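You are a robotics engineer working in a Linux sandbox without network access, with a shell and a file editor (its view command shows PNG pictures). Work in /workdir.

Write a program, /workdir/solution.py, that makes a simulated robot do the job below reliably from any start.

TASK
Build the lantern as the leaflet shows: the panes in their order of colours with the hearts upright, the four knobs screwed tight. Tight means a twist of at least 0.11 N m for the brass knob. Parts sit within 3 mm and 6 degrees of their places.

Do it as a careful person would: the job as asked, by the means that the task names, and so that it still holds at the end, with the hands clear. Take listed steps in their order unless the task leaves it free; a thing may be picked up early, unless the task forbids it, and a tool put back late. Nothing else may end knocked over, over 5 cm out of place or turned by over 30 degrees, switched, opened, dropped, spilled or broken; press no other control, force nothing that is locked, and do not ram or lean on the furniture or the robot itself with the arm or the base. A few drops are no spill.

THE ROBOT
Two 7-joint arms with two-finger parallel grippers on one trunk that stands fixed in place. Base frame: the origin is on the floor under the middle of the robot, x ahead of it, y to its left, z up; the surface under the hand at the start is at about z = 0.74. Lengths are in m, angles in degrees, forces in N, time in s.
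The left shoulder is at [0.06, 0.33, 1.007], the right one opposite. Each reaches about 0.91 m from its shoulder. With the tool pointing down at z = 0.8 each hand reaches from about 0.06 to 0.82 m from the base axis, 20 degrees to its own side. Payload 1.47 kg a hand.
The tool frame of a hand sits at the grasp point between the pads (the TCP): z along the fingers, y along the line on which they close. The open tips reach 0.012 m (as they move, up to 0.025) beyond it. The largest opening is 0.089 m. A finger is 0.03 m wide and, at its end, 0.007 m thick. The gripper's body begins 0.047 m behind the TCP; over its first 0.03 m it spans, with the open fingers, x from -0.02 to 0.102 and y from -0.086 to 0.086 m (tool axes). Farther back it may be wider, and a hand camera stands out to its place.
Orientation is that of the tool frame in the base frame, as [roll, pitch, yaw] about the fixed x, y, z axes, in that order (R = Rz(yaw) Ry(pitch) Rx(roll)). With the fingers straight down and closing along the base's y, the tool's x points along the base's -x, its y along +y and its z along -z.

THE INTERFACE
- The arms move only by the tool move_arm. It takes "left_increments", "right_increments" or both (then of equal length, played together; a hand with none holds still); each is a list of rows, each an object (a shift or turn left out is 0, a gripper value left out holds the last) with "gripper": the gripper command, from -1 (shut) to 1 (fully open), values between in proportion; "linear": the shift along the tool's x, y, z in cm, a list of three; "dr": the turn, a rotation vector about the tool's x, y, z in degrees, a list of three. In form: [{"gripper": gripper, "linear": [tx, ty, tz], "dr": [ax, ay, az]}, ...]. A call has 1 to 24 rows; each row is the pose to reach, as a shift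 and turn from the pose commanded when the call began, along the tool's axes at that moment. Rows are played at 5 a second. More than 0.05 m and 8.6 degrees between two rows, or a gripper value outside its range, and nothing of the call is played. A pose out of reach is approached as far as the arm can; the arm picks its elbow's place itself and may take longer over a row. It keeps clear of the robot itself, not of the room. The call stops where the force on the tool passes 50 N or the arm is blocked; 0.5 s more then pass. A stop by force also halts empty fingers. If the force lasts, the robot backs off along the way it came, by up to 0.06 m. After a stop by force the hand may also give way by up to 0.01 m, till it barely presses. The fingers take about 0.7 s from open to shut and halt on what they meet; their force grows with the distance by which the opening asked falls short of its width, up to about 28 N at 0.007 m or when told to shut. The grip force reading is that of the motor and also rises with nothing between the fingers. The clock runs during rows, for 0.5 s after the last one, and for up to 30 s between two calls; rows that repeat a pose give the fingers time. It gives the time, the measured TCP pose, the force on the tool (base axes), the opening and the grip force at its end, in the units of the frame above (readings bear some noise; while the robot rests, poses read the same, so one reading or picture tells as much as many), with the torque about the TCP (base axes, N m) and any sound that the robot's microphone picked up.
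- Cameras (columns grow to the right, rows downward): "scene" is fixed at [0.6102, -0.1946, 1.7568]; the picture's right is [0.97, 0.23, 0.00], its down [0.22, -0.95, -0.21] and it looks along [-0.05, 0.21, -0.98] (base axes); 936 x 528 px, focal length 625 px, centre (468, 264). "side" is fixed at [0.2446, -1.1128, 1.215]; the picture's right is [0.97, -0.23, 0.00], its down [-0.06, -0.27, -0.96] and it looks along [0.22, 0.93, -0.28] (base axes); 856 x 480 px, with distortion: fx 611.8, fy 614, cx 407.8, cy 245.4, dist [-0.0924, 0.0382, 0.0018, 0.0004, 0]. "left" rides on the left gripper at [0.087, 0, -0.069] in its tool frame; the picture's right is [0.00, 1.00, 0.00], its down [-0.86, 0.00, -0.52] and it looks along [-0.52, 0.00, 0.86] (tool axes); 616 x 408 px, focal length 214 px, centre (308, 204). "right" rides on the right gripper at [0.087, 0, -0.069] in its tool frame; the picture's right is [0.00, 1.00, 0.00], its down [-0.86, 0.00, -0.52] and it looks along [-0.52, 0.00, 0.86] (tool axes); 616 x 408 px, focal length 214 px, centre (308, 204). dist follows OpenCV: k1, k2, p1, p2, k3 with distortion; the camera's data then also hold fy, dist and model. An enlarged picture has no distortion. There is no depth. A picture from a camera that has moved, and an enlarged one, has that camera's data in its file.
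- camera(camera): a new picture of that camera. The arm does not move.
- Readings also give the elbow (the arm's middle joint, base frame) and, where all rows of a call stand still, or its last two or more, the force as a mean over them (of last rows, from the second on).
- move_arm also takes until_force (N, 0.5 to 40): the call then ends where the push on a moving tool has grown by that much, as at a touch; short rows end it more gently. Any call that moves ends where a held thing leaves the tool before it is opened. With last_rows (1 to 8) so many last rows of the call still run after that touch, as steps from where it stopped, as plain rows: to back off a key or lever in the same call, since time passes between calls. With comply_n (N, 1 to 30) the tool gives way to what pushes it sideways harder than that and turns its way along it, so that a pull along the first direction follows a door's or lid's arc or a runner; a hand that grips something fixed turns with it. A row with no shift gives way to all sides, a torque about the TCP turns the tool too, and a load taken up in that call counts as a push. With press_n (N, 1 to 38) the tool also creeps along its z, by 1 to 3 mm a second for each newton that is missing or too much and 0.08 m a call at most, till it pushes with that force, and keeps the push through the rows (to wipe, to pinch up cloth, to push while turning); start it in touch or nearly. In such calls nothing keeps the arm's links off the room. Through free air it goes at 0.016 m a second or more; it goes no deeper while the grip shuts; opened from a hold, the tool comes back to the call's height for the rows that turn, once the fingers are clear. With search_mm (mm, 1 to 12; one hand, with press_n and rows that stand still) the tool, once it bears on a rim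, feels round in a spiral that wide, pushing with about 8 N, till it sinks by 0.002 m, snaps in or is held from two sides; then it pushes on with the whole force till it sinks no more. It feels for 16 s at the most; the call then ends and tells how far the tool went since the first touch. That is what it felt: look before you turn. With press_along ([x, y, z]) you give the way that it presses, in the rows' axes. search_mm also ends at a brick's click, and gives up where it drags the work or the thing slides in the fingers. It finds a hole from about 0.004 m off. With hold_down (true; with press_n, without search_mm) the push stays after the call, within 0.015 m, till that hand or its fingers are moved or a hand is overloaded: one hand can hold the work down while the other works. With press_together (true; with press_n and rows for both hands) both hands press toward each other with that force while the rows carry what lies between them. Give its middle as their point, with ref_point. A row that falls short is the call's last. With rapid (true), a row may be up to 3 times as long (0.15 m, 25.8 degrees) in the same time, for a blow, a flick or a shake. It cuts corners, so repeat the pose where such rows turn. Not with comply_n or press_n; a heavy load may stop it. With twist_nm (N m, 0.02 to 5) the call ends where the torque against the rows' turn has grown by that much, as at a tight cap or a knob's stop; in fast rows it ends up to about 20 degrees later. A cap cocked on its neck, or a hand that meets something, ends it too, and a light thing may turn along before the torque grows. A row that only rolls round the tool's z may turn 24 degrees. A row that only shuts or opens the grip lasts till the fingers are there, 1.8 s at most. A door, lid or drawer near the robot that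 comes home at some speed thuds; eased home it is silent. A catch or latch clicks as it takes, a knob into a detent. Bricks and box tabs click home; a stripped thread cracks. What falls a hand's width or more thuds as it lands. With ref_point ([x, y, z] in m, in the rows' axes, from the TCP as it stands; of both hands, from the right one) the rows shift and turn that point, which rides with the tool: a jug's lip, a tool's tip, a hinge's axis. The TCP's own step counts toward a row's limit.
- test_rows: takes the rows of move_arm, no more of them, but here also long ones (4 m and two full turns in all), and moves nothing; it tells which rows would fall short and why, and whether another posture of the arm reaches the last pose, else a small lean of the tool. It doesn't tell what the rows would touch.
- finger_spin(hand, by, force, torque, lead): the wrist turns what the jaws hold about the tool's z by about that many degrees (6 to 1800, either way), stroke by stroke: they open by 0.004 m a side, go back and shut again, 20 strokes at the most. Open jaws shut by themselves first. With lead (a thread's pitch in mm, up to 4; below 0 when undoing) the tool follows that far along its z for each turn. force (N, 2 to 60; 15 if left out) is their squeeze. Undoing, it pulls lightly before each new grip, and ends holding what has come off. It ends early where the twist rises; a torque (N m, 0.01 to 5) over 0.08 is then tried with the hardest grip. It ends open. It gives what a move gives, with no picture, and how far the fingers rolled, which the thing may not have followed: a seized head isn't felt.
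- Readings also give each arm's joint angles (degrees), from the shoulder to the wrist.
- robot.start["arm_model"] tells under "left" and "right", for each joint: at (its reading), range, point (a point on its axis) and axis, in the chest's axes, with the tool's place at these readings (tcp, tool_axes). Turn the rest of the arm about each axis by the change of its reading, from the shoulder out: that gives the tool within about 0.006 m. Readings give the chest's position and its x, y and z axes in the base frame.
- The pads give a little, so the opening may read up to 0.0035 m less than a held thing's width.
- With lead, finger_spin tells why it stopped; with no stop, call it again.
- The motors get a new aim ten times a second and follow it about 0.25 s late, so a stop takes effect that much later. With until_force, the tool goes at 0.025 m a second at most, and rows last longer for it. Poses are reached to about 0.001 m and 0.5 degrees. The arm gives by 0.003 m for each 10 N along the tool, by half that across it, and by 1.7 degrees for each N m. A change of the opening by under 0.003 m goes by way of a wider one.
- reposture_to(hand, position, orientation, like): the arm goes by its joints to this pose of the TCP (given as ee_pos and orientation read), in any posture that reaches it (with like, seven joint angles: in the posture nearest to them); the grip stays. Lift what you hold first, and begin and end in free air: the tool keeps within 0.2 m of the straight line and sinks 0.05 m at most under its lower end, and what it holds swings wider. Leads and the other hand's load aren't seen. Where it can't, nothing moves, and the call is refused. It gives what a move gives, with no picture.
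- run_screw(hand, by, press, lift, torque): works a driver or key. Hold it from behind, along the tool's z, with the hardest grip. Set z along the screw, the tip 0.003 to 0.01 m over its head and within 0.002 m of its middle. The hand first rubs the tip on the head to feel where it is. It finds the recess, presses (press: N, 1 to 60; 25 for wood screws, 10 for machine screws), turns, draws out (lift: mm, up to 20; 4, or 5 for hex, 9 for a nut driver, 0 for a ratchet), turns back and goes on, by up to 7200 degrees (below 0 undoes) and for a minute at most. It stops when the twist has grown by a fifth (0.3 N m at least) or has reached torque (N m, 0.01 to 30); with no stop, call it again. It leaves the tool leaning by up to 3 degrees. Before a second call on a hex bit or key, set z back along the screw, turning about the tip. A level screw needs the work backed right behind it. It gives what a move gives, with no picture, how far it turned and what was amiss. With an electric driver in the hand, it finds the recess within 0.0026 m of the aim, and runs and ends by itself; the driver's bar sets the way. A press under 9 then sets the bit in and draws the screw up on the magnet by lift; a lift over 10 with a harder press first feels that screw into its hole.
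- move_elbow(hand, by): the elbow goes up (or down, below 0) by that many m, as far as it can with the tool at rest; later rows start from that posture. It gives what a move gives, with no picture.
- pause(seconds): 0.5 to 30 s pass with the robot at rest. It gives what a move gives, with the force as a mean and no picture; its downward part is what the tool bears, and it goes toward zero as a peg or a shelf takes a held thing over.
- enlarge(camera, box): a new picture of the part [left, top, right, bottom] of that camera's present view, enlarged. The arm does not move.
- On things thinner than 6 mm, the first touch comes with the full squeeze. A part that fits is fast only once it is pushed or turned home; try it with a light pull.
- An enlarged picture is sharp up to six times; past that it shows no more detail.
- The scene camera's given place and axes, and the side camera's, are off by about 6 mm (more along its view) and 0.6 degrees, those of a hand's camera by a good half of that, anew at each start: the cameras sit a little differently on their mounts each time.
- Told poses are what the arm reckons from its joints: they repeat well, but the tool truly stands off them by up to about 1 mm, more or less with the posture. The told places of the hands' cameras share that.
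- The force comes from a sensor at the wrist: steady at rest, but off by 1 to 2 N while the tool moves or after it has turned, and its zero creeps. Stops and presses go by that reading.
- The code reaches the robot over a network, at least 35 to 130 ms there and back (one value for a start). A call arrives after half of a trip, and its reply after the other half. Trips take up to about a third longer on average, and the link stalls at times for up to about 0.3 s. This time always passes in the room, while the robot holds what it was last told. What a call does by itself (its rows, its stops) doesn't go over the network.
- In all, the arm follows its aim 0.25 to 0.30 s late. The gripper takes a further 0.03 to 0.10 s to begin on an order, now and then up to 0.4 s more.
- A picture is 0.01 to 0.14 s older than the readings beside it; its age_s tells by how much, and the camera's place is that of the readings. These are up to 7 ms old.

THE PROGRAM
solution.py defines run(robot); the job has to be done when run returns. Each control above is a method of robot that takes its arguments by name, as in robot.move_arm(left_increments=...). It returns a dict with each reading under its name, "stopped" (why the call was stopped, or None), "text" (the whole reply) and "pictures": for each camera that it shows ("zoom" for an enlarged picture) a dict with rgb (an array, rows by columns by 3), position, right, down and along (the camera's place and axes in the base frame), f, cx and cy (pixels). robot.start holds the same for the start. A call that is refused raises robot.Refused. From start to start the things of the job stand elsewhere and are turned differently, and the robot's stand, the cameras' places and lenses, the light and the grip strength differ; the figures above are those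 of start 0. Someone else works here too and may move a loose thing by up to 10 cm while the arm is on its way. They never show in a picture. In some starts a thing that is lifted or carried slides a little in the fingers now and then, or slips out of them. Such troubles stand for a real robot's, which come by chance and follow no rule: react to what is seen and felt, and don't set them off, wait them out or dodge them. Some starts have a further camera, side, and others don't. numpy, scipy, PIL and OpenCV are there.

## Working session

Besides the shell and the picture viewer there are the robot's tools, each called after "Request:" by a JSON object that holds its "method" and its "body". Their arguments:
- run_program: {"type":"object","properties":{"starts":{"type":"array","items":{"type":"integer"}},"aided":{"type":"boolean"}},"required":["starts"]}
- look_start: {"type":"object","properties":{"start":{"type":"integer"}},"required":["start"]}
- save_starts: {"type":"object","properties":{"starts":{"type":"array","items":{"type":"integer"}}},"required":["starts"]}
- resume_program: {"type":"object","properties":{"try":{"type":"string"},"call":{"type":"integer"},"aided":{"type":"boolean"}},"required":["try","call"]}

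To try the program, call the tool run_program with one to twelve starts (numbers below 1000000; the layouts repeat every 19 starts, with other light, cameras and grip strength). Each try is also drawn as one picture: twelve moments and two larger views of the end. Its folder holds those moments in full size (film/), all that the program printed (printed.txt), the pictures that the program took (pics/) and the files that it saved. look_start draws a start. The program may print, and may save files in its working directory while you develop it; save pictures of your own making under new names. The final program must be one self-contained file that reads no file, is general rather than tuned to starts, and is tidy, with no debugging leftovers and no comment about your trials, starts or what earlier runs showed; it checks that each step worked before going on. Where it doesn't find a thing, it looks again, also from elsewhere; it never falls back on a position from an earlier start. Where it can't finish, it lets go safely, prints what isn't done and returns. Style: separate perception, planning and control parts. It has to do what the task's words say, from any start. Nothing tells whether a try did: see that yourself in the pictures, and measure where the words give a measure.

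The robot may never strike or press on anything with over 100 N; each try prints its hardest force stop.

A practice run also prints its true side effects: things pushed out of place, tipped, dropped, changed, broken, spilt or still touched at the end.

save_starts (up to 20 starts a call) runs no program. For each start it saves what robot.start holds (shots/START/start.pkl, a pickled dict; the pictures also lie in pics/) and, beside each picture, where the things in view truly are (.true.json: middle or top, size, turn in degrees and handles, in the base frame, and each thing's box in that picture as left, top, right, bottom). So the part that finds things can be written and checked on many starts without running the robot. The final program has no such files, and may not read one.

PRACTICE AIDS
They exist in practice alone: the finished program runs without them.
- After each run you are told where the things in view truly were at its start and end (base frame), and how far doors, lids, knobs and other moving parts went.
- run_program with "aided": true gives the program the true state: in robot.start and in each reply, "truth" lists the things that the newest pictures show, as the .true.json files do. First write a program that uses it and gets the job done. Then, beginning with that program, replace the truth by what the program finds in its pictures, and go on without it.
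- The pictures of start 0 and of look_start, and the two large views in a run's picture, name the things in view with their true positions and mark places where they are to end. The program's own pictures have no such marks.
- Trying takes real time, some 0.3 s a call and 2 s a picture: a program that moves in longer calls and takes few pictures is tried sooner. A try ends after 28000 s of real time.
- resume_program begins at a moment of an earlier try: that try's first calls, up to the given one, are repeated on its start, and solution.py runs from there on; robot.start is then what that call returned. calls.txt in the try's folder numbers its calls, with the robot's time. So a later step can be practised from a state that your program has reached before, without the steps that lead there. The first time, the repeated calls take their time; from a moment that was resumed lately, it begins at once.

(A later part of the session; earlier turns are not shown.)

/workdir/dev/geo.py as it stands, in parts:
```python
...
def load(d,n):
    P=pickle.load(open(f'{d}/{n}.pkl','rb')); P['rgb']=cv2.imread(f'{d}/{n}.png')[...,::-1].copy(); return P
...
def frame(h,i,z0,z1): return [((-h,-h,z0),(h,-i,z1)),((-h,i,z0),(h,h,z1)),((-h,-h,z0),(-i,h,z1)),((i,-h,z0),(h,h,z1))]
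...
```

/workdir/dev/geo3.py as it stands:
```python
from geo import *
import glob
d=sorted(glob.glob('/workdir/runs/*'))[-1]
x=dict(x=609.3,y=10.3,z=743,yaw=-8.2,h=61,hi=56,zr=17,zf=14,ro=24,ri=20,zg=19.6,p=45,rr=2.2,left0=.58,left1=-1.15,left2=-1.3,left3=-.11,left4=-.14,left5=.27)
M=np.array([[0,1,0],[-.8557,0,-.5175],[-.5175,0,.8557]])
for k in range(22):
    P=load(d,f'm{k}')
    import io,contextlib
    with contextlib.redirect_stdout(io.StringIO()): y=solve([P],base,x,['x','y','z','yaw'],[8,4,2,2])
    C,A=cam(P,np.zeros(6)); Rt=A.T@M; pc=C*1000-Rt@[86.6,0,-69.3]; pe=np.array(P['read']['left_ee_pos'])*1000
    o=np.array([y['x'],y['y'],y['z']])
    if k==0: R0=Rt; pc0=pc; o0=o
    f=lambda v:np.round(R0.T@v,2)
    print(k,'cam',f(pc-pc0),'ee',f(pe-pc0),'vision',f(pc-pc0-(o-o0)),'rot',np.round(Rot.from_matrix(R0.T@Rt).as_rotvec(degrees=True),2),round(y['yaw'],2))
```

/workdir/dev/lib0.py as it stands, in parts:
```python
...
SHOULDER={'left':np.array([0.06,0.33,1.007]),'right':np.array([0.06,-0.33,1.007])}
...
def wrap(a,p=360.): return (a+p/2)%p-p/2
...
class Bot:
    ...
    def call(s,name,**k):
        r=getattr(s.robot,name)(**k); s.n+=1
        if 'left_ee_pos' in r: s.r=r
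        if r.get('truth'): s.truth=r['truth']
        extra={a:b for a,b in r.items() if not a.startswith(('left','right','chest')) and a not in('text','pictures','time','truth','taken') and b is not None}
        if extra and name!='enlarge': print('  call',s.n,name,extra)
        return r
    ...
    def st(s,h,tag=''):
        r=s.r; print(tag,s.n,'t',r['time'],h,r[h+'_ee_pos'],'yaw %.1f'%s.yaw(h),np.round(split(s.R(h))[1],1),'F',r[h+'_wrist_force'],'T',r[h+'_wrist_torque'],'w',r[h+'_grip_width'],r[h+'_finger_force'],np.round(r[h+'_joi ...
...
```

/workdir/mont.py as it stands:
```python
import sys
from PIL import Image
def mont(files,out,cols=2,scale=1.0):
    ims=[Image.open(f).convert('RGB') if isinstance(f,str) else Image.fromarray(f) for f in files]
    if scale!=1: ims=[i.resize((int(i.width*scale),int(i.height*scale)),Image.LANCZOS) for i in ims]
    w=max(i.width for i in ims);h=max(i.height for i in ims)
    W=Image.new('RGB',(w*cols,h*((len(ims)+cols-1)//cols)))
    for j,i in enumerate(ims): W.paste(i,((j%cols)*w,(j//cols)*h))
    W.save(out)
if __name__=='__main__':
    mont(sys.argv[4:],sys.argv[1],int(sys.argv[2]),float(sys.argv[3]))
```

Request:
{"method": "run_program", "body": {"starts": [0], "aided": true}}

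```text
start 0: the program ran to its end; ended at 53 s after 65 calls; force stops 0; side effects: none; picture: runs/004_start0/film.png
truly, at the start (base frame, m): lantern base middle [0.608, 0.011, 0.806], turned -8.0 degrees; grooved post middle [0.592, 0.199, 0.802], turned -91.0 degrees; grooved post middle [0.591, 0.139, 0.802], turned -1.0 degrees; grooved post middle [0.652, 0.198, 0.802], turned -91.0 degrees; grooved post middle [0.651, 0.138, 0.802], turned 179.0 degrees; red pane middle [0.584, -0.193, 0.799], turned -78.0 degrees; yellow pane middle [0.496, -0.212, 0.799], turned -78.0 degrees; blue pane middle [0.628, -0.183, 0.799], turned -78.0 degrees; green pane middle [0.54, -0.202, 0.799], turned -78.0 degrees; battery tea light middle [0.477, 0.088, 0.759], turned -135.0 degrees; roof frame middle [0.684, 0.335, 0.764], turned -91.0 degrees; brass knob middle [0.499, -0.086, 0.753], turned -174.0 degrees; brass knob middle [0.698, -0.232, 0.753], turned 38.0 degrees; brass knob middle [0.666, -0.279, 0.753], turned 137.0 degrees; brass knob middle [0.68, -0.151, 0.753], turned -11.0 degrees; post stand middle [0.621, 0.169, 0.757], turned -91.0 degrees
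truly, at the end (base frame, m): lantern base middle [0.553, 0.001, 0.806], turned -14.0 degrees; grooved post middle [0.592, 0.199, 0.802], turned -91.0 degrees; grooved post middle [0.591, 0.139, 0.802], turned -1.0 degrees; grooved post middle [0.652, 0.198, 0.802], turned -91.0 degrees; grooved post middle [0.651, 0.138, 0.802], turned 179.0 degrees; red pane middle [0.584, -0.193, 0.799], turned -78.0 degrees; yellow pane middle [0.496, -0.212, 0.799], turned -78.0 degrees; blue pane middle [0.628, -0.183, 0.799], turned -78.0 degrees; green pane middle [0.54, -0.202, 0.799], turned -78.0 degrees; battery tea light middle [0.477, 0.088, 0.759], turned -135.0 degrees; roof frame middle [0.684, 0.335, 0.764], turned -91.0 degrees; brass knob middle [0.499, -0.086, 0.753], turned -174.0 degrees; brass knob middle [0.698, -0.232, 0.753], turned 38.0 degrees; brass knob middle [0.666, -0.279, 0.753], turned 137.0 degrees; brass knob middle [0.68, -0.151, 0.753], turned -11.0 degrees; pane rack middle [0.562, -0.198, 0.754], turned -78.0 degrees
6 left [0.5741, 0.0041, 0.9203] yaw -150.1 [-0.  -0.1] F [-0.3, 0.7, -0.9] T [-0.1, -0.06, 0.01] w 0.0889 0.0 [  42   30  -13   85    7   66 -122]
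(-30, 0, 0) 44 t 27.8 left [0.6003, 0.0202, 0.9196] yaw -150.1 [ 0.  -0.1] F [-0.4, 0.6, -1.0] T [-0.06, -0.08, 0.0] w 0.0889 0.1 [  39   33  -13   80    7   68 -124]
 47 t 31.1 left [0.608, 0.0117, 0.7895] yaw -187.8 [-0.1  0.2] F [0.5, -0.4, 0.2] T [0.03, 0.07, 0.0] w 0.07 0.1 [  34   44   -5   84    4   53 -160]
  call 48 move_arm {'stopped': "stopped in row 10 (left hand): the force on the tool changed by as much as was asked; the commanded pose now lies on the row's line, as far along as the tool got", 'stopped in row 10 (left hand)': "the force on the tool changed by as much as was asked; the commanded pose now lies on the row's line, as far along as the tool got"}
touch 48 t 33.6 left [0.6081, 0.0113, 0.7764] yaw -188.3 [ 0.1 -0.3] F [-0.1, 0.1, 0.4] T [0.0, 0.0, 0.0] w 0.07 0.1 [  34   45   -4   85    4   51 -160]
 49 t 34.5 left [0.6077, 0.0111, 0.7817] yaw -187.8 [-0.1  0.2] F [0.1, -0.1, 0.0] T [0.02, 0.01, 0.0] w 0.07 0.0 [  33   44   -4   84    4   52 -160]
grip 50 t 36.4 left [0.6075, 0.0114, 0.7821] yaw -187.8 [0.  0.2] F [-0.7, 0.4, 0.8] T [0.17, 0.03, -0.03] w 0.0469 28.4 [  34   44   -4   84    4   52 -160]
 51 t 37.5 left [0.6076, 0.0114, 0.7821] yaw -187.8 [0.  0.2] F [0.6, -0.7, 0.0] T [0.02, -0.11, -0.08] w 0.0469 27.5 [  34   44   -4   84    4   52 -160]
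lifted 54 t 39.6 left [0.6077, 0.0105, 0.7862] yaw -188.3 [ 0.2 -0.3] F [0.2, -0.1, -2.4] T [0.02, 0.03, 0.0] w 0.0469 28.6 [  34   44   -4   85    4   52 -160]
 56 t 40.6 left [0.6078, 0.0105, 0.7832] yaw -187.8 [0.  0.2] F [0.1, -0.1, -2.7] T [0.01, 0.01, 0.01] w 0.0469 27.5 [  33   44   -4   84    4   52 -160]
  call 57 move_arm {'stopped': 'stopped in row 7 (left hand): the held thing left the tool; the commanded pose is now the measured one', 'stopped in row 7 (left hand)': 'the held thing left the tool; the commanded pose is now the measured one'}
dragged 57 t 42.5 left [0.5729, 0.0062, 0.7872] yaw -187.8 [ 0.1 -0. ] F [0.0, -0.2, 0.0] T [0.04, 0.02, 0.0] w 0.0396 0.0 [  35   39   -4   93    3   48 -157]
dragged 58 t 44.3 left [0.5336, -0.0006, 0.7869] yaw -183.0 [-0.4 -0.4] F [4.0, 0.3, 5.1] T [0.1, 0.03, 0.01] w 0.0396 0.3 [  38   33   -4  102    3   44 -150]
 59 t 46.2 left [0.5328, -0.0006, 0.7866] yaw -182.9 [-0.3 -0.3] F [0.0, -0.2, -0.3] T [-0.03, 0.01, 0.02] w 0.0695 0.0 [  38   33   -4  102    3   44 -150]
76.68858432769775
```

```bash
cd /workdir/dev; python3 geo3.py; cd ../runs/004*; python3 ../../mont.py ../../v/a.png 2 1 s_ring.png s_lift.png s_base.png l_low.png
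```

```text
0 cam [0. 0. 0.] ee [0.42 0.96 1.12] vision [0. 0. 0.] rot [-0. -0. -0.] -8.12
1 cam [-0.04  0.1   0.21] ee [0.37 1.04 1.22] vision [-0.01  0.05  0.21] rot [-0.01  0.01  0.  ] -8.12
2 cam [-0.04  0.1   0.11] ee [0.42 0.96 1.22] vision [-0.02  0.05  0.18] rot [-0.01  0.01  0.  ] -8.13
3 cam [0.22 0.23 1.3 ] ee [0.63 1.2  2.32] vision [0.08 0.09 1.36] rot [-0.02  0.    0.02] -8.14
4 cam [0.11 0.17 1.08] ee [0.63 1.2  2.22] vision [0.03 0.06 1.18] rot [-0.01 -0.01  0.02] -8.13
5 cam [ 1.41 -0.45  1.28] ee [1.89 0.42 2.32] vision [ 1.47 -0.68  1.26] rot [-0.03 -0.01  0.02] -8.12
6 cam [ 0.38 -0.85  1.22] ee [0.91 0.32 2.23] vision [ 0.27 -0.89  1.21] rot [-0.01  0.01  0.02] -8.13
7 cam [ 0.46 -0.8   1.21] ee [0.91 0.32 2.23] vision [ 0.38 -0.86  1.21] rot [-0.01  0.01  0.02] -8.13
8 cam [0.14 0.31 1.07] ee [0.5  1.23 2.22] vision [0.12 0.18 1.23] rot [-0.   -0.02  0.01] -8.14
9 cam [0.19 0.21 1.07] ee [0.63 1.2  2.22] vision [0.17 0.1  1.27] rot [-0.   -0.02  0.02] -8.12
10 cam [0.14 0.3  1.07] ee [0.55 1.15 2.12] vision [0.16 0.1  1.26] rot [-0.   -0.02  0.02] -8.12
11 cam [0.14 0.3  1.07] ee [0.63 1.2  2.12] vision [0.16 0.11 1.24] rot [-0.   -0.02  0.02] -8.13
12 cam [0.19 0.21 1.07] ee [0.63 1.2  2.12] vision [0.17 0.09 1.26] rot [-0.   -0.02  0.02] -8.12
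13 cam [0.14 0.3  1.07] ee [0.55 1.15 2.12] vision [0.16 0.11 1.25] rot [-0.   -0.02  0.02] -8.12
14 cam [0.19 0.21 1.07] ee [0.63 1.2  2.12] vision [0.17 0.1  1.26] rot [-0.   -0.02  0.02] -8.12
15 cam [ 2.13 -0.16  1.06] ee [2.72 0.78 2.42] vision [ 2.14 -0.28  1.2 ] rot [-0.   -0.02  0.02] -8.11
16 cam [-0.2   0.37  1.29] ee [0.32 1.13 2.22] vision [-0.25  0.14  1.27] rot [-0.01 -0.   -0.01] -8.09
17 cam [ 3.000e-02 -2.000e-02  2.111e+01] ee [ 0.25  1.02 21.43] vision [2.000e-02 1.000e-01 2.133e+01] rot [-0.03  0.01 -0.01] -8.1
18 cam [-0.25 -0.19 21.29] ee [ 0.34  1.07 22.22] vision [-0.27 -0.18 21.45] rot [-0.01 -0.01  0.  ] -8.1
19 cam [-0.47 -0.17  0.92] ee [0.34 0.91 2.12] vision [-0.42 -0.37  1.02] rot [-0.01  0.01  0.01] -8.13
20 cam [29.86 -0.56  1.3 ] ee [30.75  0.2   2.05] vision [30.04 -0.51  1.11] rot [-0.02 -0.01  0.02] -8.15
21 cam [-0.01 -0.36  1.62] ee [0.01 1.07 2.83] vision [-0.37 -0.04  1.83] rot [-0.03  0.01  0.03] -8.11
```

View /workdir/v/a.png

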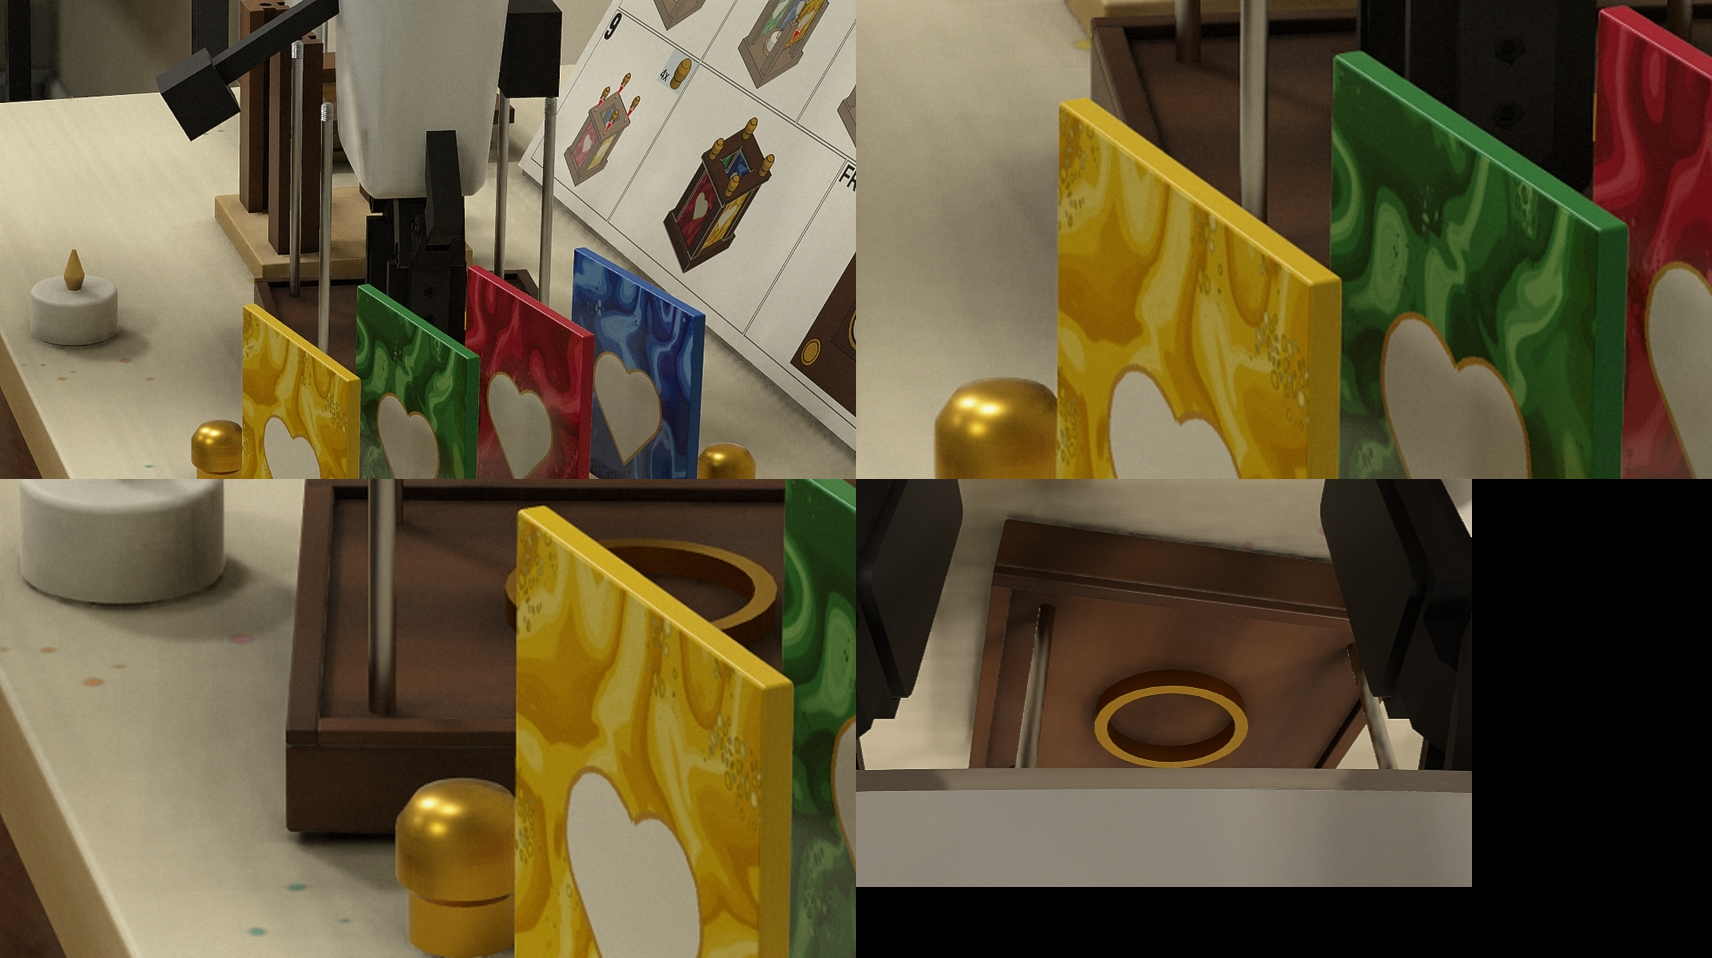

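```bash
cd /workdir; cat > dev/e3.py <<'E'
def like(h,p,yaw):
    d=np.array(p)-SHOULDER[h]; az=math.degrees(math.atan2(d[1],d[0])); w=(math.hypot(d[0],d[1])-.076,d[2]+.2468); D=math.hypot(*w); a,c=.2977,.3512
    j2=90-math.degrees(math.atan2(w[1],w[0])+math.acos((a*a+D*D-c*c)/(2*a*D)))-10.16; j4=202.9-math.degrees(math.acos((a*a+c*c-D*D)/(2*a*c)))
    s=1 if h=='left' else -1
    return [-s*az,j2,0,j4,0,180-j2-j4,s*wrap(yaw-az)]
def run(robot):
    t0=time.time()
    b=Bot(robot); rng=np.random.default_rng(1); L=[]
    for h,p,y in [('left',[.28,.55,1.05],150),('right',[.28,-.55,1.05],-150),('right',[.56,0,1.0],150)]:
        r=b.call('reposture_to',hand=h,position=p,orientation=[180,0,y],like=like(h,p,y)); b.st(h); print(np.round(like(h,p,y)),time.time()-t0)
    h='right'
    for x in (.66,.67,.68,.69):
        R=b.R(h); r=robot.test_rows(right_increments=[{'linear':(100*R.T@(np.array([x,0,.96])-b.p(h))).tolist()}]); print(x,math.hypot(x-.06,.33),r['text'])
    b.call('pause',seconds=2); R=b.R(h); aim=b.p(h)
    def go(ds,tag,n=2):
        nonlocal aim
        b.call('move_arm',right_increments=[{'linear':(R.T@d/10).tolist()} for d in ds]); aim=aim+ds[-1]/1000
        e=[np.r_[(b.p(h)-aim)*1000,Rot.from_matrix(b.R(h)@R.T).as_rotvec(degrees=True)]]
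        for i in range(n): b.call('pause',seconds=0.5); e.append(np.r_[(b.p(h)-aim)*1000,Rot.from_matrix(b.R(h)@R.T).as_rotvec(degrees=True)])
        L.append((tag,ds[-1],e))
    for s in (.5,1,2,4,10,30):
        for k in range(5):
            a=rng.uniform(0,6.28); d=np.array([math.cos(a),math.sin(a),0])*s
            go([d],s); go([-d],s)
    for k in range(4):
        for i in range(3): go([np.array([0,0,-2.])*(j+1) for j in range(3)],'down')
        go([np.array([0,0,18.])],'up')
    for k in range(12):
        a=rng.uniform(0,6.28); d=np.array([math.cos(a),math.sin(a),0])*.7
        go([d+np.array([1,1,1])*m for m in (2.5,-2,1.5,-1,.5,0,0)],'ring')
    pickle.dump(L,open('L.pkl','wb'))
    print(time.time()-t0,b.n,b.r['time'])
E
cat dev/lib0.py dev/e3.py > solution.py; cat > /tmp/a.py <<'E'
import pickle,glob,numpy as np,math
np.set_printoptions(precision=2,suppress=True,linewidth=200)
L=pickle.load(open(sorted(glob.glob('/workdir/runs/*/L.pkl'))[-1],'rb'))
a=math.atan2(.33,.5); M=np.array([[math.cos(a),math.sin(a),0],[-math.sin(a),math.cos(a),0],[0,0,1]]); M6=np.kron(np.eye(2),M)
for t in dict.fromkeys(l[0] for l in L):
    E=np.array([l[2] for l in L if l[0]==t])@M6.T
    print(t,'mean',E[:,2].mean(0),'sd0',E[:,0].std(0),'sd1',E[:,1].std(0)[:3],'sd2',E[:,2].std(0),'d01',(E[:,1]-E[:,0]).std(0)[:3],'d12',(E[:,2]-E[:,1]).std(0)[:3])
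for l in L:
    if l[0] in (1,4,'down'): print(l[0],M@l[1],*[M@e[:3] for e in l[2]])
E
```

```text
(no output)
```

Request:
{"method": "run_program", "body": {"starts": [0], "aided": true}}

```text
start 0: the program ran to its end; ended at 314 s after 272 calls; force stops 0; side effects: none; picture: runs/005_start0/film.png
truly, at the start (base frame, m): lantern base middle [0.608, 0.011, 0.806], turned -8.0 degrees; grooved post middle [0.592, 0.199, 0.802], turned -91.0 degrees; grooved post middle [0.591, 0.139, 0.802], turned -1.0 degrees; grooved post middle [0.652, 0.198, 0.802], turned -91.0 degrees; grooved post middle [0.651, 0.138, 0.802], turned 179.0 degrees; red pane middle [0.584, -0.193, 0.799], turned -78.0 degrees; yellow pane middle [0.496, -0.212, 0.799], turned -78.0 degrees; blue pane middle [0.628, -0.183, 0.799], turned -78.0 degrees; green pane middle [0.54, -0.202, 0.799], turned -78.0 degrees; battery tea light middle [0.477, 0.088, 0.759], turned -135.0 degrees; roof frame middle [0.684, 0.335, 0.764], turned -91.0 degrees; brass knob middle [0.499, -0.086, 0.753], turned -174.0 degrees; brass knob middle [0.698, -0.232, 0.753], turned 38.0 degrees; brass knob middle [0.666, -0.279, 0.753], turned 137.0 degrees; brass knob middle [0.68, -0.151, 0.753], turned -11.0 degrees; post stand middle [0.621, 0.169, 0.757], turned -91.0 degrees
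truly, at the end (base frame, m): lantern base middle [0.608, 0.011, 0.806], turned -8.0 degrees; grooved post middle [0.592, 0.199, 0.802], turned -91.0 degrees; grooved post middle [0.591, 0.139, 0.802], turned -1.0 degrees; grooved post middle [0.652, 0.198, 0.802], turned -91.0 degrees; grooved post middle [0.651, 0.138, 0.802], turned 179.0 degrees; red pane middle [0.584, -0.193, 0.799], turned -78.0 degrees; yellow pane middle [0.496, -0.212, 0.799], turned -78.0 degrees; blue pane middle [0.628, -0.183, 0.799], turned -78.0 degrees; green pane middle [0.54, -0.202, 0.799], turned -78.0 degrees; battery tea light middle [0.477, 0.088, 0.759], turned -135.0 degrees; roof frame middle [0.684, 0.335, 0.764], turned -91.0 degrees; brass knob middle [0.499, -0.086, 0.753], turned -174.0 degrees; brass knob middle [0.698, -0.232, 0.753], turned 38.0 degrees; brass knob middle [0.666, -0.279, 0.753], turned 137.0 degrees; brass knob middle [0.68, -0.151, 0.753], turned -11.0 degrees; post stand middle [0.621, 0.169, 0.757], turned -91.0 degrees
 1 t 5.9 left [0.2796, 0.5499, 1.0501] yaw 150.3 [ 0.  -0.1] F [-0.6, 0.8, -1.2] T [-0.1, -0.12, 0.0] w 0.0889 0.1 [-45 -33   0 133   0  80 105]
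[-45. -33.   0. 133.   0.  80. 105.] 7.106234073638916
 2 t 11.5 right [0.2796, -0.5502, 1.05] yaw -149.9 [ 0.  -0.2] F [-0.1, -0.1, 0.1] T [0.01, -0.05, -0.02] w 0.0889 0.1 [-45 -33   0 133   0  80 105]
[-45. -33.   0. 133.   0.  80. 105.] 14.714998483657837
 3 t 16.7 right [0.5598, -0.0, 0.9997] yaw 150.0 [-0.3  0.2] F [0.0, 0.2, -0.1] T [-0.03, -0.03, -0.02] w 0.0889 0.0 [  34   25    0   78    0   77 -116]
[  33.   25.    0.   78.    0.   77. -117.] 21.963075637817383
0.66 0.6847627326307997 every row is in reach
0.67 0.6935416353759881 every row is in reach
0.68 0.7023531875061152 right hand would fall short: row 1 (row 1: the arm is stretched; short by 0.012 m and 0.0 degrees; no clear posture reaches the last pose from here; it does with the tool turned by [13.0, -8.0, 0.0] degrees about the base axes)
0.69 0.7111961754677818 right hand would fall short: row 1 (row 1: the arm is stretched; short by 0.024 m and 0.0 degrees; no clear posture reaches the last pose from here; it does with the tool turned by [4.0, -14.0, 0.0] degrees about the base axes)
476.0135009288788 268 313.4
```

```bash
python3 /tmp/a.py
```

```text
0.5 mean [0.16 0.1  0.01 0.   0.   0.  ] sd0 [0.36 0.31 0.07 0.   0.   0.  ] sd1 [0.31 0.27 0.09] sd2 [0.32 0.24 0.08 0.   0.   0.  ] d01 [0.06 0.08 0.06] d12 [0.04 0.04 0.03]
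1 mean [ 0.13 -0.   -0.09  0.    0.    0.  ] sd0 [0.36 0.21 0.06 0.   0.   0.  ] sd1 [0.34 0.18 0.08] sd2 [0.37 0.16 0.07 0.   0.   0.  ] d01 [0.08 0.1  0.06] d12 [0.04 0.04 0.03]
2 mean [ 0.26  0.18 -0.2   0.    0.    0.  ] sd0 [0.23 0.28 0.2  0.03 0.01 0.  ] sd1 [0.19 0.21 0.15] sd2 [0.2  0.22 0.16 0.   0.   0.  ] d01 [0.11 0.2  0.16] d12 [0.05 0.03 0.06]
4 mean [ 0.27  0.09 -0.1   0.    0.    0.  ] sd0 [0.26 0.23 0.24 0.02 0.04 0.  ] sd1 [0.24 0.21 0.16] sd2 [0.24 0.21 0.17 0.   0.   0.  ] d01 [0.12 0.16 0.18] d12 [0.03 0.02 0.03]
10 mean [ 0.19  0.18 -0.14 -0.01 -0.04  0.03] sd0 [0.23 0.36 0.34 0.04 0.07 0.04] sd1 [0.25 0.31 0.22] sd2 [0.25 0.33 0.22 0.02 0.06 0.05] d01 [0.21 0.23 0.25] d12 [0.03 0.03 0.05]
30 mean [ 0.08  0.23 -0.1  -0.04 -0.13  0.1 ] sd0 [0.18 0.55 0.22 0.03 0.05 0.05] sd1 [0.21 0.36 0.27] sd2 [0.21 0.36 0.22 0.   0.   0.  ] d01 [0.21 0.38 0.18] d12 [0.   0.   0.07]
down mean [ 0.07  0.34  0.15 -0.04 -0.13  0.1 ] sd0 [0.25 0.17 0.32 0.04 0.02 0.  ] sd1 [0.23 0.16 0.3 ] sd2 [0.23 0.16 0.31 0.   0.   0.  ] d01 [0.27 0.17 0.14] d12 [0.02 0.02 0.05]
up mean [-0.15  0.28  0.1  -0.04 -0.13  0.1 ] sd0 [0.23 0.16 0.4  0.04 0.05 0.  ] sd1 [0.25 0.23 0.21] sd2 [0.23 0.25 0.21 0.   0.   0.  ] d01 [0.1  0.12 0.47] d12 [0.02 0.04 0.  ]
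ring mean [ 0.02  0.06  0.22 -0.04 -0.13  0.1 ] sd0 [0.28 0.24 0.25 0.   0.   0.  ] sd1 [0.29 0.23 0.26] sd2 [0.28 0.23 0.26 0.   0.   0.  ] d01 [0.06 0.07 0.13] d12 [0.03 0.03 0.04]
1 [-0.48  0.88  0.  ] [0.78 0.12 0.  ] [0.73 0.04 0.  ] [ 0.81 -0.01  0.  ]
1 [ 0.48 -0.88  0.  ] [-0.28 -0.06  0.  ] [-0.22  0.03  0.  ] [-0.22  0.03  0.  ]
1 [-0.1 -1.   0. ] [ 0.55 -0.5  -0.1 ] [ 0.55 -0.5  -0.2 ] [ 0.6  -0.42 -0.2 ]
1 [0.1 1.  0. ] [-0.2   0.25  0.  ] [-0.17  0.11  0.  ] [-0.17  0.11  0.  ]
1 [-0.4   0.91  0.  ] [ 0.62  0.14 -0.1 ] [ 0.65  0.   -0.2 ] [ 0.65  0.   -0.1 ]
1 [ 0.4  -0.91  0.  ] [-0.03 -0.22 -0.2 ] [-0.06 -0.08 -0.1 ] [-0.06 -0.08 -0.1 ]
1 [-0.96  0.27  0.  ] [-0.07  0.17 -0.1 ] [ 0.02  0.11 -0.1 ] [-0.07  0.17 -0.1 ]
1 [ 0.96 -0.27  0.  ] [0.06 0.08 0.  ] [-0.11  0.19 -0.1 ] [-0.11  0.19 -0.1 ]
1 [ 0.92 -0.4   0.  ] [ 0.03  0.01 -0.1 ] [-0.06  0.07 -0.2 ] [-0.06  0.07 -0.2 ]
1 [-0.92  0.4   0.  ] [-0.14 -0.03 -0.1 ] [-0.06 -0.08 -0.1 ] [-0.06 -0.08 -0.1 ]
4 [-2.56  3.08  0.  ] [ 0.49 -0.03 -0.2 ] [ 0.6  -0.23 -0.2 ] [ 0.6  -0.23 -0.2 ]
4 [ 2.56 -3.08  0.  ] [ 0.47 -0.19 -0.3 ] [ 0.31 -0.08 -0.4 ] [ 0.31 -0.08 -0.4 ]
4 [3.87 1.02 0.  ] [-0.16  0.24 -0.4 ] [-0.21  0.16 -0.3 ] [-0.21  0.16 -0.3 ]
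4 [-3.87 -1.02  0.  ] [ 0.22 -0.03 -0.4 ] [0.47 0.17 0.  ] [0.47 0.17 0.  ]
4 [-1.47  3.72  0.  ] [-0.21  0.63 -0.2 ] [-0.01  0.38 -0.1 ] [-0.01  0.38 -0.1 ]
4 [ 1.47 -3.72  0.  ] [0.55 0.11 0.2 ] [0.44 0.31 0.  ] [0.44 0.31 0.  ]
4 [3.07 2.56 0.  ] [ 0.19 -0.16  0.2 ] [ 0.22 -0.3   0.1 ] [ 0.22 -0.3   0.1 ]
4 [-3.07 -2.56  0.  ] [ 0.06  0.08 -0.4 ] [ 0.11  0.17 -0.1 ] [ 0.11  0.17 -0.1 ]
4 [1.94 3.5  0.  ] [0.45 0.31 0.2 ] [0.48 0.18 0.1 ] [0.48 0.18 0.2 ]
4 [-1.94 -3.5   0.  ] [ 0.36  0.   -0.2 ] [ 0.42  0.09 -0.2 ] [ 0.33  0.14 -0.2 ]
down [ 0.  0. -6.] [0.08 0.31 0.4 ] [0.08 0.31 0.6 ] [0.03 0.22 0.5 ]
down [ 0.  0. -6.] [0.03 0.58 0.  ] [0.03 0.58 0.1 ] [0.03 0.58 0.1 ]
down [ 0.  0. -6.] [0.11 0.53 0.4 ] [0.11 0.53 0.6 ] [0.11 0.53 0.6 ]
down [ 0.  0. -6.] [ 0.42  0.09 -0.4 ] [ 0.33  0.14 -0.1 ] [ 0.33  0.14 -0.2 ]
down [ 0.  0. -6.] [-0.5   0.69 -0.4 ] [ 0.42  0.09 -0.4 ] [ 0.42  0.09 -0.4 ]
down [ 0.  0. -6.] [0.3  0.28 0.  ] [0.22 0.33 0.2 ] [0.22 0.33 0.2 ]
down [ 0.  0. -6.] [-0.14  0.33 -0.2 ] [-0.14  0.33  0.1 ] [-0.14  0.33  0.  ]
down [ 0.  0. -6.] [-0.03  0.5  -0.5 ] [ 0.11  0.53 -0.1 ] [ 0.11  0.53 -0.2 ]
down [ 0.  0. -6.] [0.3  0.28 0.2 ] [0.3  0.28 0.3 ] [0.3  0.28 0.3 ]
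down [ 0.  0. -6.] [-0.31  0.44  0.5 ] [-0.39  0.5   0.6 ] [-0.39  0.5   0.6 ]
down [ 0.  0. -6.] [-0.09  0.42 -0.2 ] [0.05 0.44 0.3 ] [0.05 0.44 0.3 ]
down [ 0.  0. -6.] [-0.11  0.19 -0.1 ] [-0.25  0.17  0.  ] [-0.25  0.17  0.  ]
```

```bash
cd /workdir; mkdir -p src
cat > build.sh <<'E'
#!/bin/bash
cd /workdir
python3 - "$@" <<'P'
import sys,glob
parts=[open(f).read().strip('\n') for f in sorted(glob.glob('src/*.py'))+sys.argv[1:]]
open('solution.py','w').write('\n\n\n'.join(parts)+'\n')
P
python3 -m py_compile solution.py; rm -rf __pycache__
E
chmod +x build.sh
cat > src/00_head.py <<'E'
"""Build the lantern as its leaflet shows.

The steps: posts on the rods, tea light into the ring, the panes (blue, green, yellow, red), the roof frame, the
four knobs. The file has these parts: geometry, models of the parts, perception, planning, control and the job.
Lengths are in metres and angles in degrees; a pose is a 4 x 4 matrix in the robot's base frame.
"""
import itertools
import math

import cv2
import numpy as np
from scipy.spatial.transform import Rotation

MM = 0.001
TABLE_Z = 0.74
SIDES = ("left", "right")


class Trouble(Exception):
    """A step has not worked."""


# ======================================================================================================================
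# Geometry
# ======================================================================================================================

def wrap(angle, period=360.0):
    return (angle + period / 2) % period - period / 2


def unit(vectors):
    return vectors / np.maximum(np.linalg.norm(vectors, axis=-1, keepdims=True), 1e-12)


def rigid(shift=(0, 0, 0), turn=(0, 0, 0)):
    """The pose with that position and that rotation vector."""
    pose = np.eye(4)
    pose[:3, :3] = cv2.Rodrigues(np.radians(np.asarray(turn, float)))[0]
    pose[:3, 3] = shift
    return pose


def upright(x, y, z, yaw=0.0):
    return rigid((x, y, z), (0, 0, yaw))


def tool_down(position, yaw):
    """A tool pose with the fingers straight down and the camera's side toward yaw."""
    return upright(*position, yaw) @ np.diag([1.0, -1.0, -1.0, 1.0])


def inverse(pose):
    return np.linalg.inv(pose)


def apply(pose, points):
    return np.asarray(points, float) @ pose[:3, :3].T + pose[:3, 3]


def moved(pose, shift=(0, 0, 0), turn=(0, 0, 0), about=None):
    """The pose turned about a point (its own origin if none is given) and shifted, along the outer frame's axes."""
    about = pose[:3, 3] if about is None else np.asarray(about, float)
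    return rigid(about + shift, turn) @ rigid(-about) @ pose


def raised(pose, by):
    return moved(pose, (0, 0, by))


def at_height(pose, z):
    return raised(pose, z - pose[2, 3])


def turn_of(pose):
    return Rotation.from_matrix(pose[:3, :3]).as_rotvec(degrees=True)


def bearing(vector):
    return math.degrees(math.atan2(vector[1], vector[0]))


def toward(yaw):
    return np.array([math.cos(math.radians(yaw)), math.sin(math.radians(yaw)), 0.0])


def lean_of(pose):
    """The level rotation vector by which the pose's z axis is off the vertical (upward or downward)."""
    axis = pose[:3, 2] * (1 if pose[2, 2] >= 0 else -1)
    hinge = np.array([-axis[1], axis[0], 0.0])
    return unit(hinge) * math.degrees(math.atan2(np.linalg.norm(hinge), axis[2]))


def tilt_of(pose):
    return math.degrees(math.acos(np.clip(pose[2, 2], -1, 1)))


def yaw_of(pose):
    return bearing(moved(pose, turn=-lean_of(pose))[:3, 0])


def apart(first, second):
    """The level distance between two poses."""
    return float(np.linalg.norm(first[:2, 3] - second[:2, 3]))
E
cat > src/30_arm.py <<'E'
# ======================================================================================================================
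# Planning: what the arms can reach
# ======================================================================================================================

SHOULDERS = {"left": np.array([0.06, 0.33, 1.007]), "right": np.array([0.06, -0.33, 1.007])}
HANDEDNESS = {"left": 1, "right": -1}
UPPER_ARM, FOREARM, WRIST_OFFSET, WRIST_TO_TCP = 0.2977, 0.3512, 0.076, 0.2468
UPPER_ARM_KINK, FOREARM_KINK = 10.16, 12.75


def azimuth(side, position):
    return bearing(np.asarray(position)[:2] - SHOULDERS[side][:2])


def wrist_roll(side, pose):
    """The last joint's angle for a pose with the fingers about down: zero with the camera facing away."""
    return wrap(yaw_of(pose) - azimuth(side, pose[:3, 3]))


def reach_margin(side, pose):
    """How much farther the arm could stretch its wrist than this tool pose needs."""
    to_flange = apply(pose, (0, 0, -WRIST_TO_TCP)) - SHOULDERS[side]
    along = to_flange @ pose[:3, 2]
    across = np.linalg.norm(to_flange - along * pose[:3, 2])
    return UPPER_ARM + FOREARM - math.hypot(along, across - WRIST_OFFSET)


def plain_posture(side, pose):
    """The joint angles that reach a pose with the fingers down and the elbow straight up."""
    offset = pose[:3, 3] - SHOULDERS[side]
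    out, up = math.hypot(offset[0], offset[1]) - WRIST_OFFSET, offset[2] + WRIST_TO_TCP
    span = min(math.hypot(out, up), UPPER_ARM + FOREARM - MM)
    at_shoulder = math.acos((UPPER_ARM ** 2 + span ** 2 - FOREARM ** 2) / (2 * UPPER_ARM * span))
    at_elbow = math.acos((UPPER_ARM ** 2 + FOREARM ** 2 - span ** 2) / (2 * UPPER_ARM * FOREARM))
    shoulder = 90 - math.degrees(math.atan2(up, out) + at_shoulder) - UPPER_ARM_KINK
    elbow = 180 - math.degrees(at_elbow) + UPPER_ARM_KINK + FOREARM_KINK
    sign = HANDEDNESS[side]
    return [-sign * azimuth(side, pose[:3, 3]), shoulder, 0.0, elbow, 0.0, 180 - shoulder - elbow,
            sign * wrist_roll(side, pose)]


def parking_pose(side):
    """Beside the robot, out of the other hand's way and out of the scene camera's view of the table."""
    sign = HANDEDNESS[side]
    return tool_down((0.32, sign * 0.50, 1.06), sign * 150)
E
cat > src/40_control.py <<'E'
# ======================================================================================================================
# Control
# ======================================================================================================================

WIDEST = 0.089
ROWS_PER_CALL = 24
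ROW_TURN, ROW_ROLL = 8.0, 22.0
BRISK, STEADY, GENTLE = 0.045, 0.03, 0.01


class Link:
    """The robot's controls, with the newest readings kept."""

    def __init__(self, robot):
        self.robot = robot
        self.readings = robot.start
        if "left_ee_pos" not in self.readings:
            self.call("pause", seconds=0.5)

    def call(self, control, **arguments):
        try:
            reply = getattr(self.robot, control)(**arguments)
        except self.robot.Refused as refusal:
            raise Trouble(f"the robot refused {control}: {refusal}") from refusal
        if "left_ee_pos" in reply:
            self.readings = reply
        return reply


class Hand:
    """One arm with its gripper. Rows count from the commanded pose, so that pose is kept track of as `aim`."""

    def __init__(self, link, side):
        self.link, self.side = link, side
        self.aim = self.pose

    def reading(self, name):
        return self.link.readings[f"{self.side}_{name}"]

    @property
    def pose(self):
        pose = rigid(self.reading("ee_pos"))
        pose[:3, :3] = Rotation.from_euler("xyz", self.reading("orientation"), degrees=True).as_matrix()
        return pose

    @property
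    def opening(self):
        return self.reading("grip_width")

    @property
    def force(self):
        return np.array(self.reading("wrist_force"))

    @property
    def roll(self):
        return HANDEDNESS[self.side] * self.reading("joint angles")[6]

    def play(self, poses, opening=None, **options):
        """Play poses as rows. Returns why the robot stopped early, or None."""
        for first in range(0, len(poses), ROWS_PER_CALL):
            batch = poses[first:first + ROWS_PER_CALL]
            steps = [inverse(self.aim) @ pose for pose in batch]
            rows = [{"linear": (100 * step[:3, 3]).tolist(), "dr": turn_of(step).tolist()} for step in steps]
            if opening is not None:
                rows[0]["gripper"] = float(np.clip(2 * opening / WIDEST - 1, -1, 1))
            stopped = self.link.call("move_arm", **{f"{self.side}_increments": rows}, **options)["stopped"]
            if stopped and "on the row's line" in stopped:
                self.aim = nearest_on_path([self.aim] + batch, self.pose)
            elif stopped or "press_n" in options or np.linalg.norm((self.pose - batch[-1])[:3, 3]) > 6 * MM:
                self.aim = self.pose
            else:
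                self.aim = batch[-1]
            if stopped:
                return stopped
        return None

    def go(self, *stations, step=BRISK, rest=0, opening=None, **options):
        """Move in straight lines through the stations, rolling the way round that the wrist allows."""
        poses, start = [], self.aim
        facing = azimuth(self.side, start[:3, 3]) + self.roll
        yaw = facing + wrap(yaw_of(start) - facing)
        for station in stations:
            roll = wrap(yaw_of(station) - yaw)
            twist = yaw + roll - azimuth(self.side, station[:3, 3])
            if abs(twist) > 180 and (abs(roll) > 10 or apart(start, station) > 0.03):
                roll -= math.copysign(360, twist)
            poses += straight_path(start, station, roll, step)
            start, yaw = station, yaw + roll
        stopped = self.play(poses + [start] * rest, opening, **options)
        if rest and not stopped and not options:
            self.aim = blend(self.aim, self.pose, 0.3)
        return stopped

    def grip(self, opening):
        self.play([self.aim], opening)
        return self.opening

    def swing_to(self, pose):
        """Go by the joints to a pose high over the table, ending with the elbow straight up."""
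        angles = Rotation.from_matrix(pose[:3, :3]).as_euler("xyz", degrees=True)
        try:
            self.link.call("reposture_to", hand=self.side, position=pose[:3, 3].tolist(),
                           orientation=angles.tolist(), like=plain_posture(self.side, pose))
            self.aim = self.pose
        except Trouble:
            self.go(pose)


def blend(first, second, share):
    change = inverse(first) @ second
    return first @ rigid(share * change[:3, 3], share * turn_of(change))


def eased(count):
    """Shares of a way, for rows at most 1 / count long that start and end softly."""
    ramp = [0.35, 0.7] if count > 1.5 else []
    lengths = np.array(ramp + [1.0] * max(math.ceil(count - 2 * sum(ramp)), 0 if ramp else 1) + ramp[::-1])
    return np.cumsum(lengths) / lengths.sum()


def straight_path(start, end, roll, step):
    """Poses for the rows from start to end, with that much roll about the vertical."""
    way, yaw, lean = end[:3, 3] - start[:3, 3], yaw_of(start), lean_of(start)
    leaning = lean_of(end) - lean
    only_rolls = np.linalg.norm(way) < 1e-6 and np.linalg.norm(leaning) < 1e-4
    turn_rows = (abs(roll) + np.linalg.norm(leaning)) / (ROW_ROLL if only_rolls else ROW_TURN)
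    return [moved(tool_down(start[:3, 3] + share * way, yaw + share * roll), turn=lean + share * leaning)
            for share in eased(max(np.linalg.norm(way) / step, turn_rows))]


def nearest_on_path(poses, pose):
    """The pose on a chain of rows whose position is nearest to that of the given one."""
    options = []
    for start, end in zip(poses, poses[1:]):
        way = end[:3, 3] - start[:3, 3]
        share = np.clip((pose[:3, 3] - start[:3, 3]) @ way / max(way @ way, 1e-12), 0, 1)
        options.append(blend(start, end, share))
    return min(options, key=lambda option: np.linalg.norm((option - pose)[:3, 3]))
E
cat > dev/e4.py <<'E'
import pickle, time
def run(robot):
    t0=time.time(); link=Link(robot); H={s:Hand(link,s) for s in SIDES}; truth=robot.start['truth']; out={'truth':truth,'start':{k:{a:b for a,b in v.items() if a!='rgb'} for k,v in robot.start['pictures'].items()}}
    def pic(cam,name,box=None):
        r=link.call('camera',camera=cam) if box is None else link.call('enlarge',camera=cam,box=[int(b) for b in box])
        P=dict(r['pictures'][cam if box is None else 'zoom']); cv2.imwrite(name+'.png',P.pop('rgb')[...,::-1]); P['cam']=cam; P['box']=box
        if cam in H: P['tool']=H[cam].pose; P['opening']=H[cam].opening
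        out[name]=P
        if name=='scene': out['truth']=r['truth']
    def zoom(s,name,at,rad):
        q=np.array([[0,1,0],[-.856,0,-.517],[-.517,0,.856]])@(apply(inverse(H[s].pose),at)-[.087,0,-.069]); u,v=308+214*q[0]/q[2],204+214*q[1]/q[2]; r=214*rad/q[2]
        pic(s,name,[max(0,u-r*1.51),max(0,v-r),min(616,u+r*1.51),min(408,v+r)])
    def th(n): return [t for t in out['truth'] if t['name']==n]
    def yw(s,t,per,off=0):
        return min([t['yaw']+off+per*k for k in range(4)],key=lambda y:abs(wrap(y-azimuth(s,t['centre']))-HANDEDNESS[s]*115))
    for s in SIDES: H[s].swing_to(parking_pose(s))
    pic('scene','scene')
    for i in range(3):
        for j in range(3): pic('scene',f't{i}{j}',[312*i,176*j,312*i+312,176*j+176])
    for s,n,per,off,rad,op in [('left','roof frame',90,0,.09,.06),('left','grooved post',90,0,.07,.04),('left','battery tea light',90,0,.05,.06),('left','lantern base',90,0,.1,.089),(None,)*6,('right','brass knob',90,0,.04,.04),('right','red pane',180,0,.08,.025),('right','yellow pane',180,0,.08,.025)]:
        if s is None: H['left'].go(tool_down((.45,.4,1.0),yaw_of(H['left'].aim))); continue
        t=min(th(n),key=lambda t:t['centre'][0]); c=t['centre']; T=tool_down((min(c[0],.64),c[1],.925),yw(s,t,per,off))
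        print(n,H[s].go(raised(T,.02),T,opening=op,rest=2),np.round((H[s].pose-T)[:3,3]*1000,1),H[s].reading('joint angles'),link.readings['time'])
        k=n.replace(' ','_'); zoom(s,k,c,rad)
        if n in('lantern base','red pane'): pic(s,s)
    pickle.dump(out,open('out.pkl','wb')); print(t0,time.time())
E
./build.sh dev/e4.py
```

```text
(no output)
```

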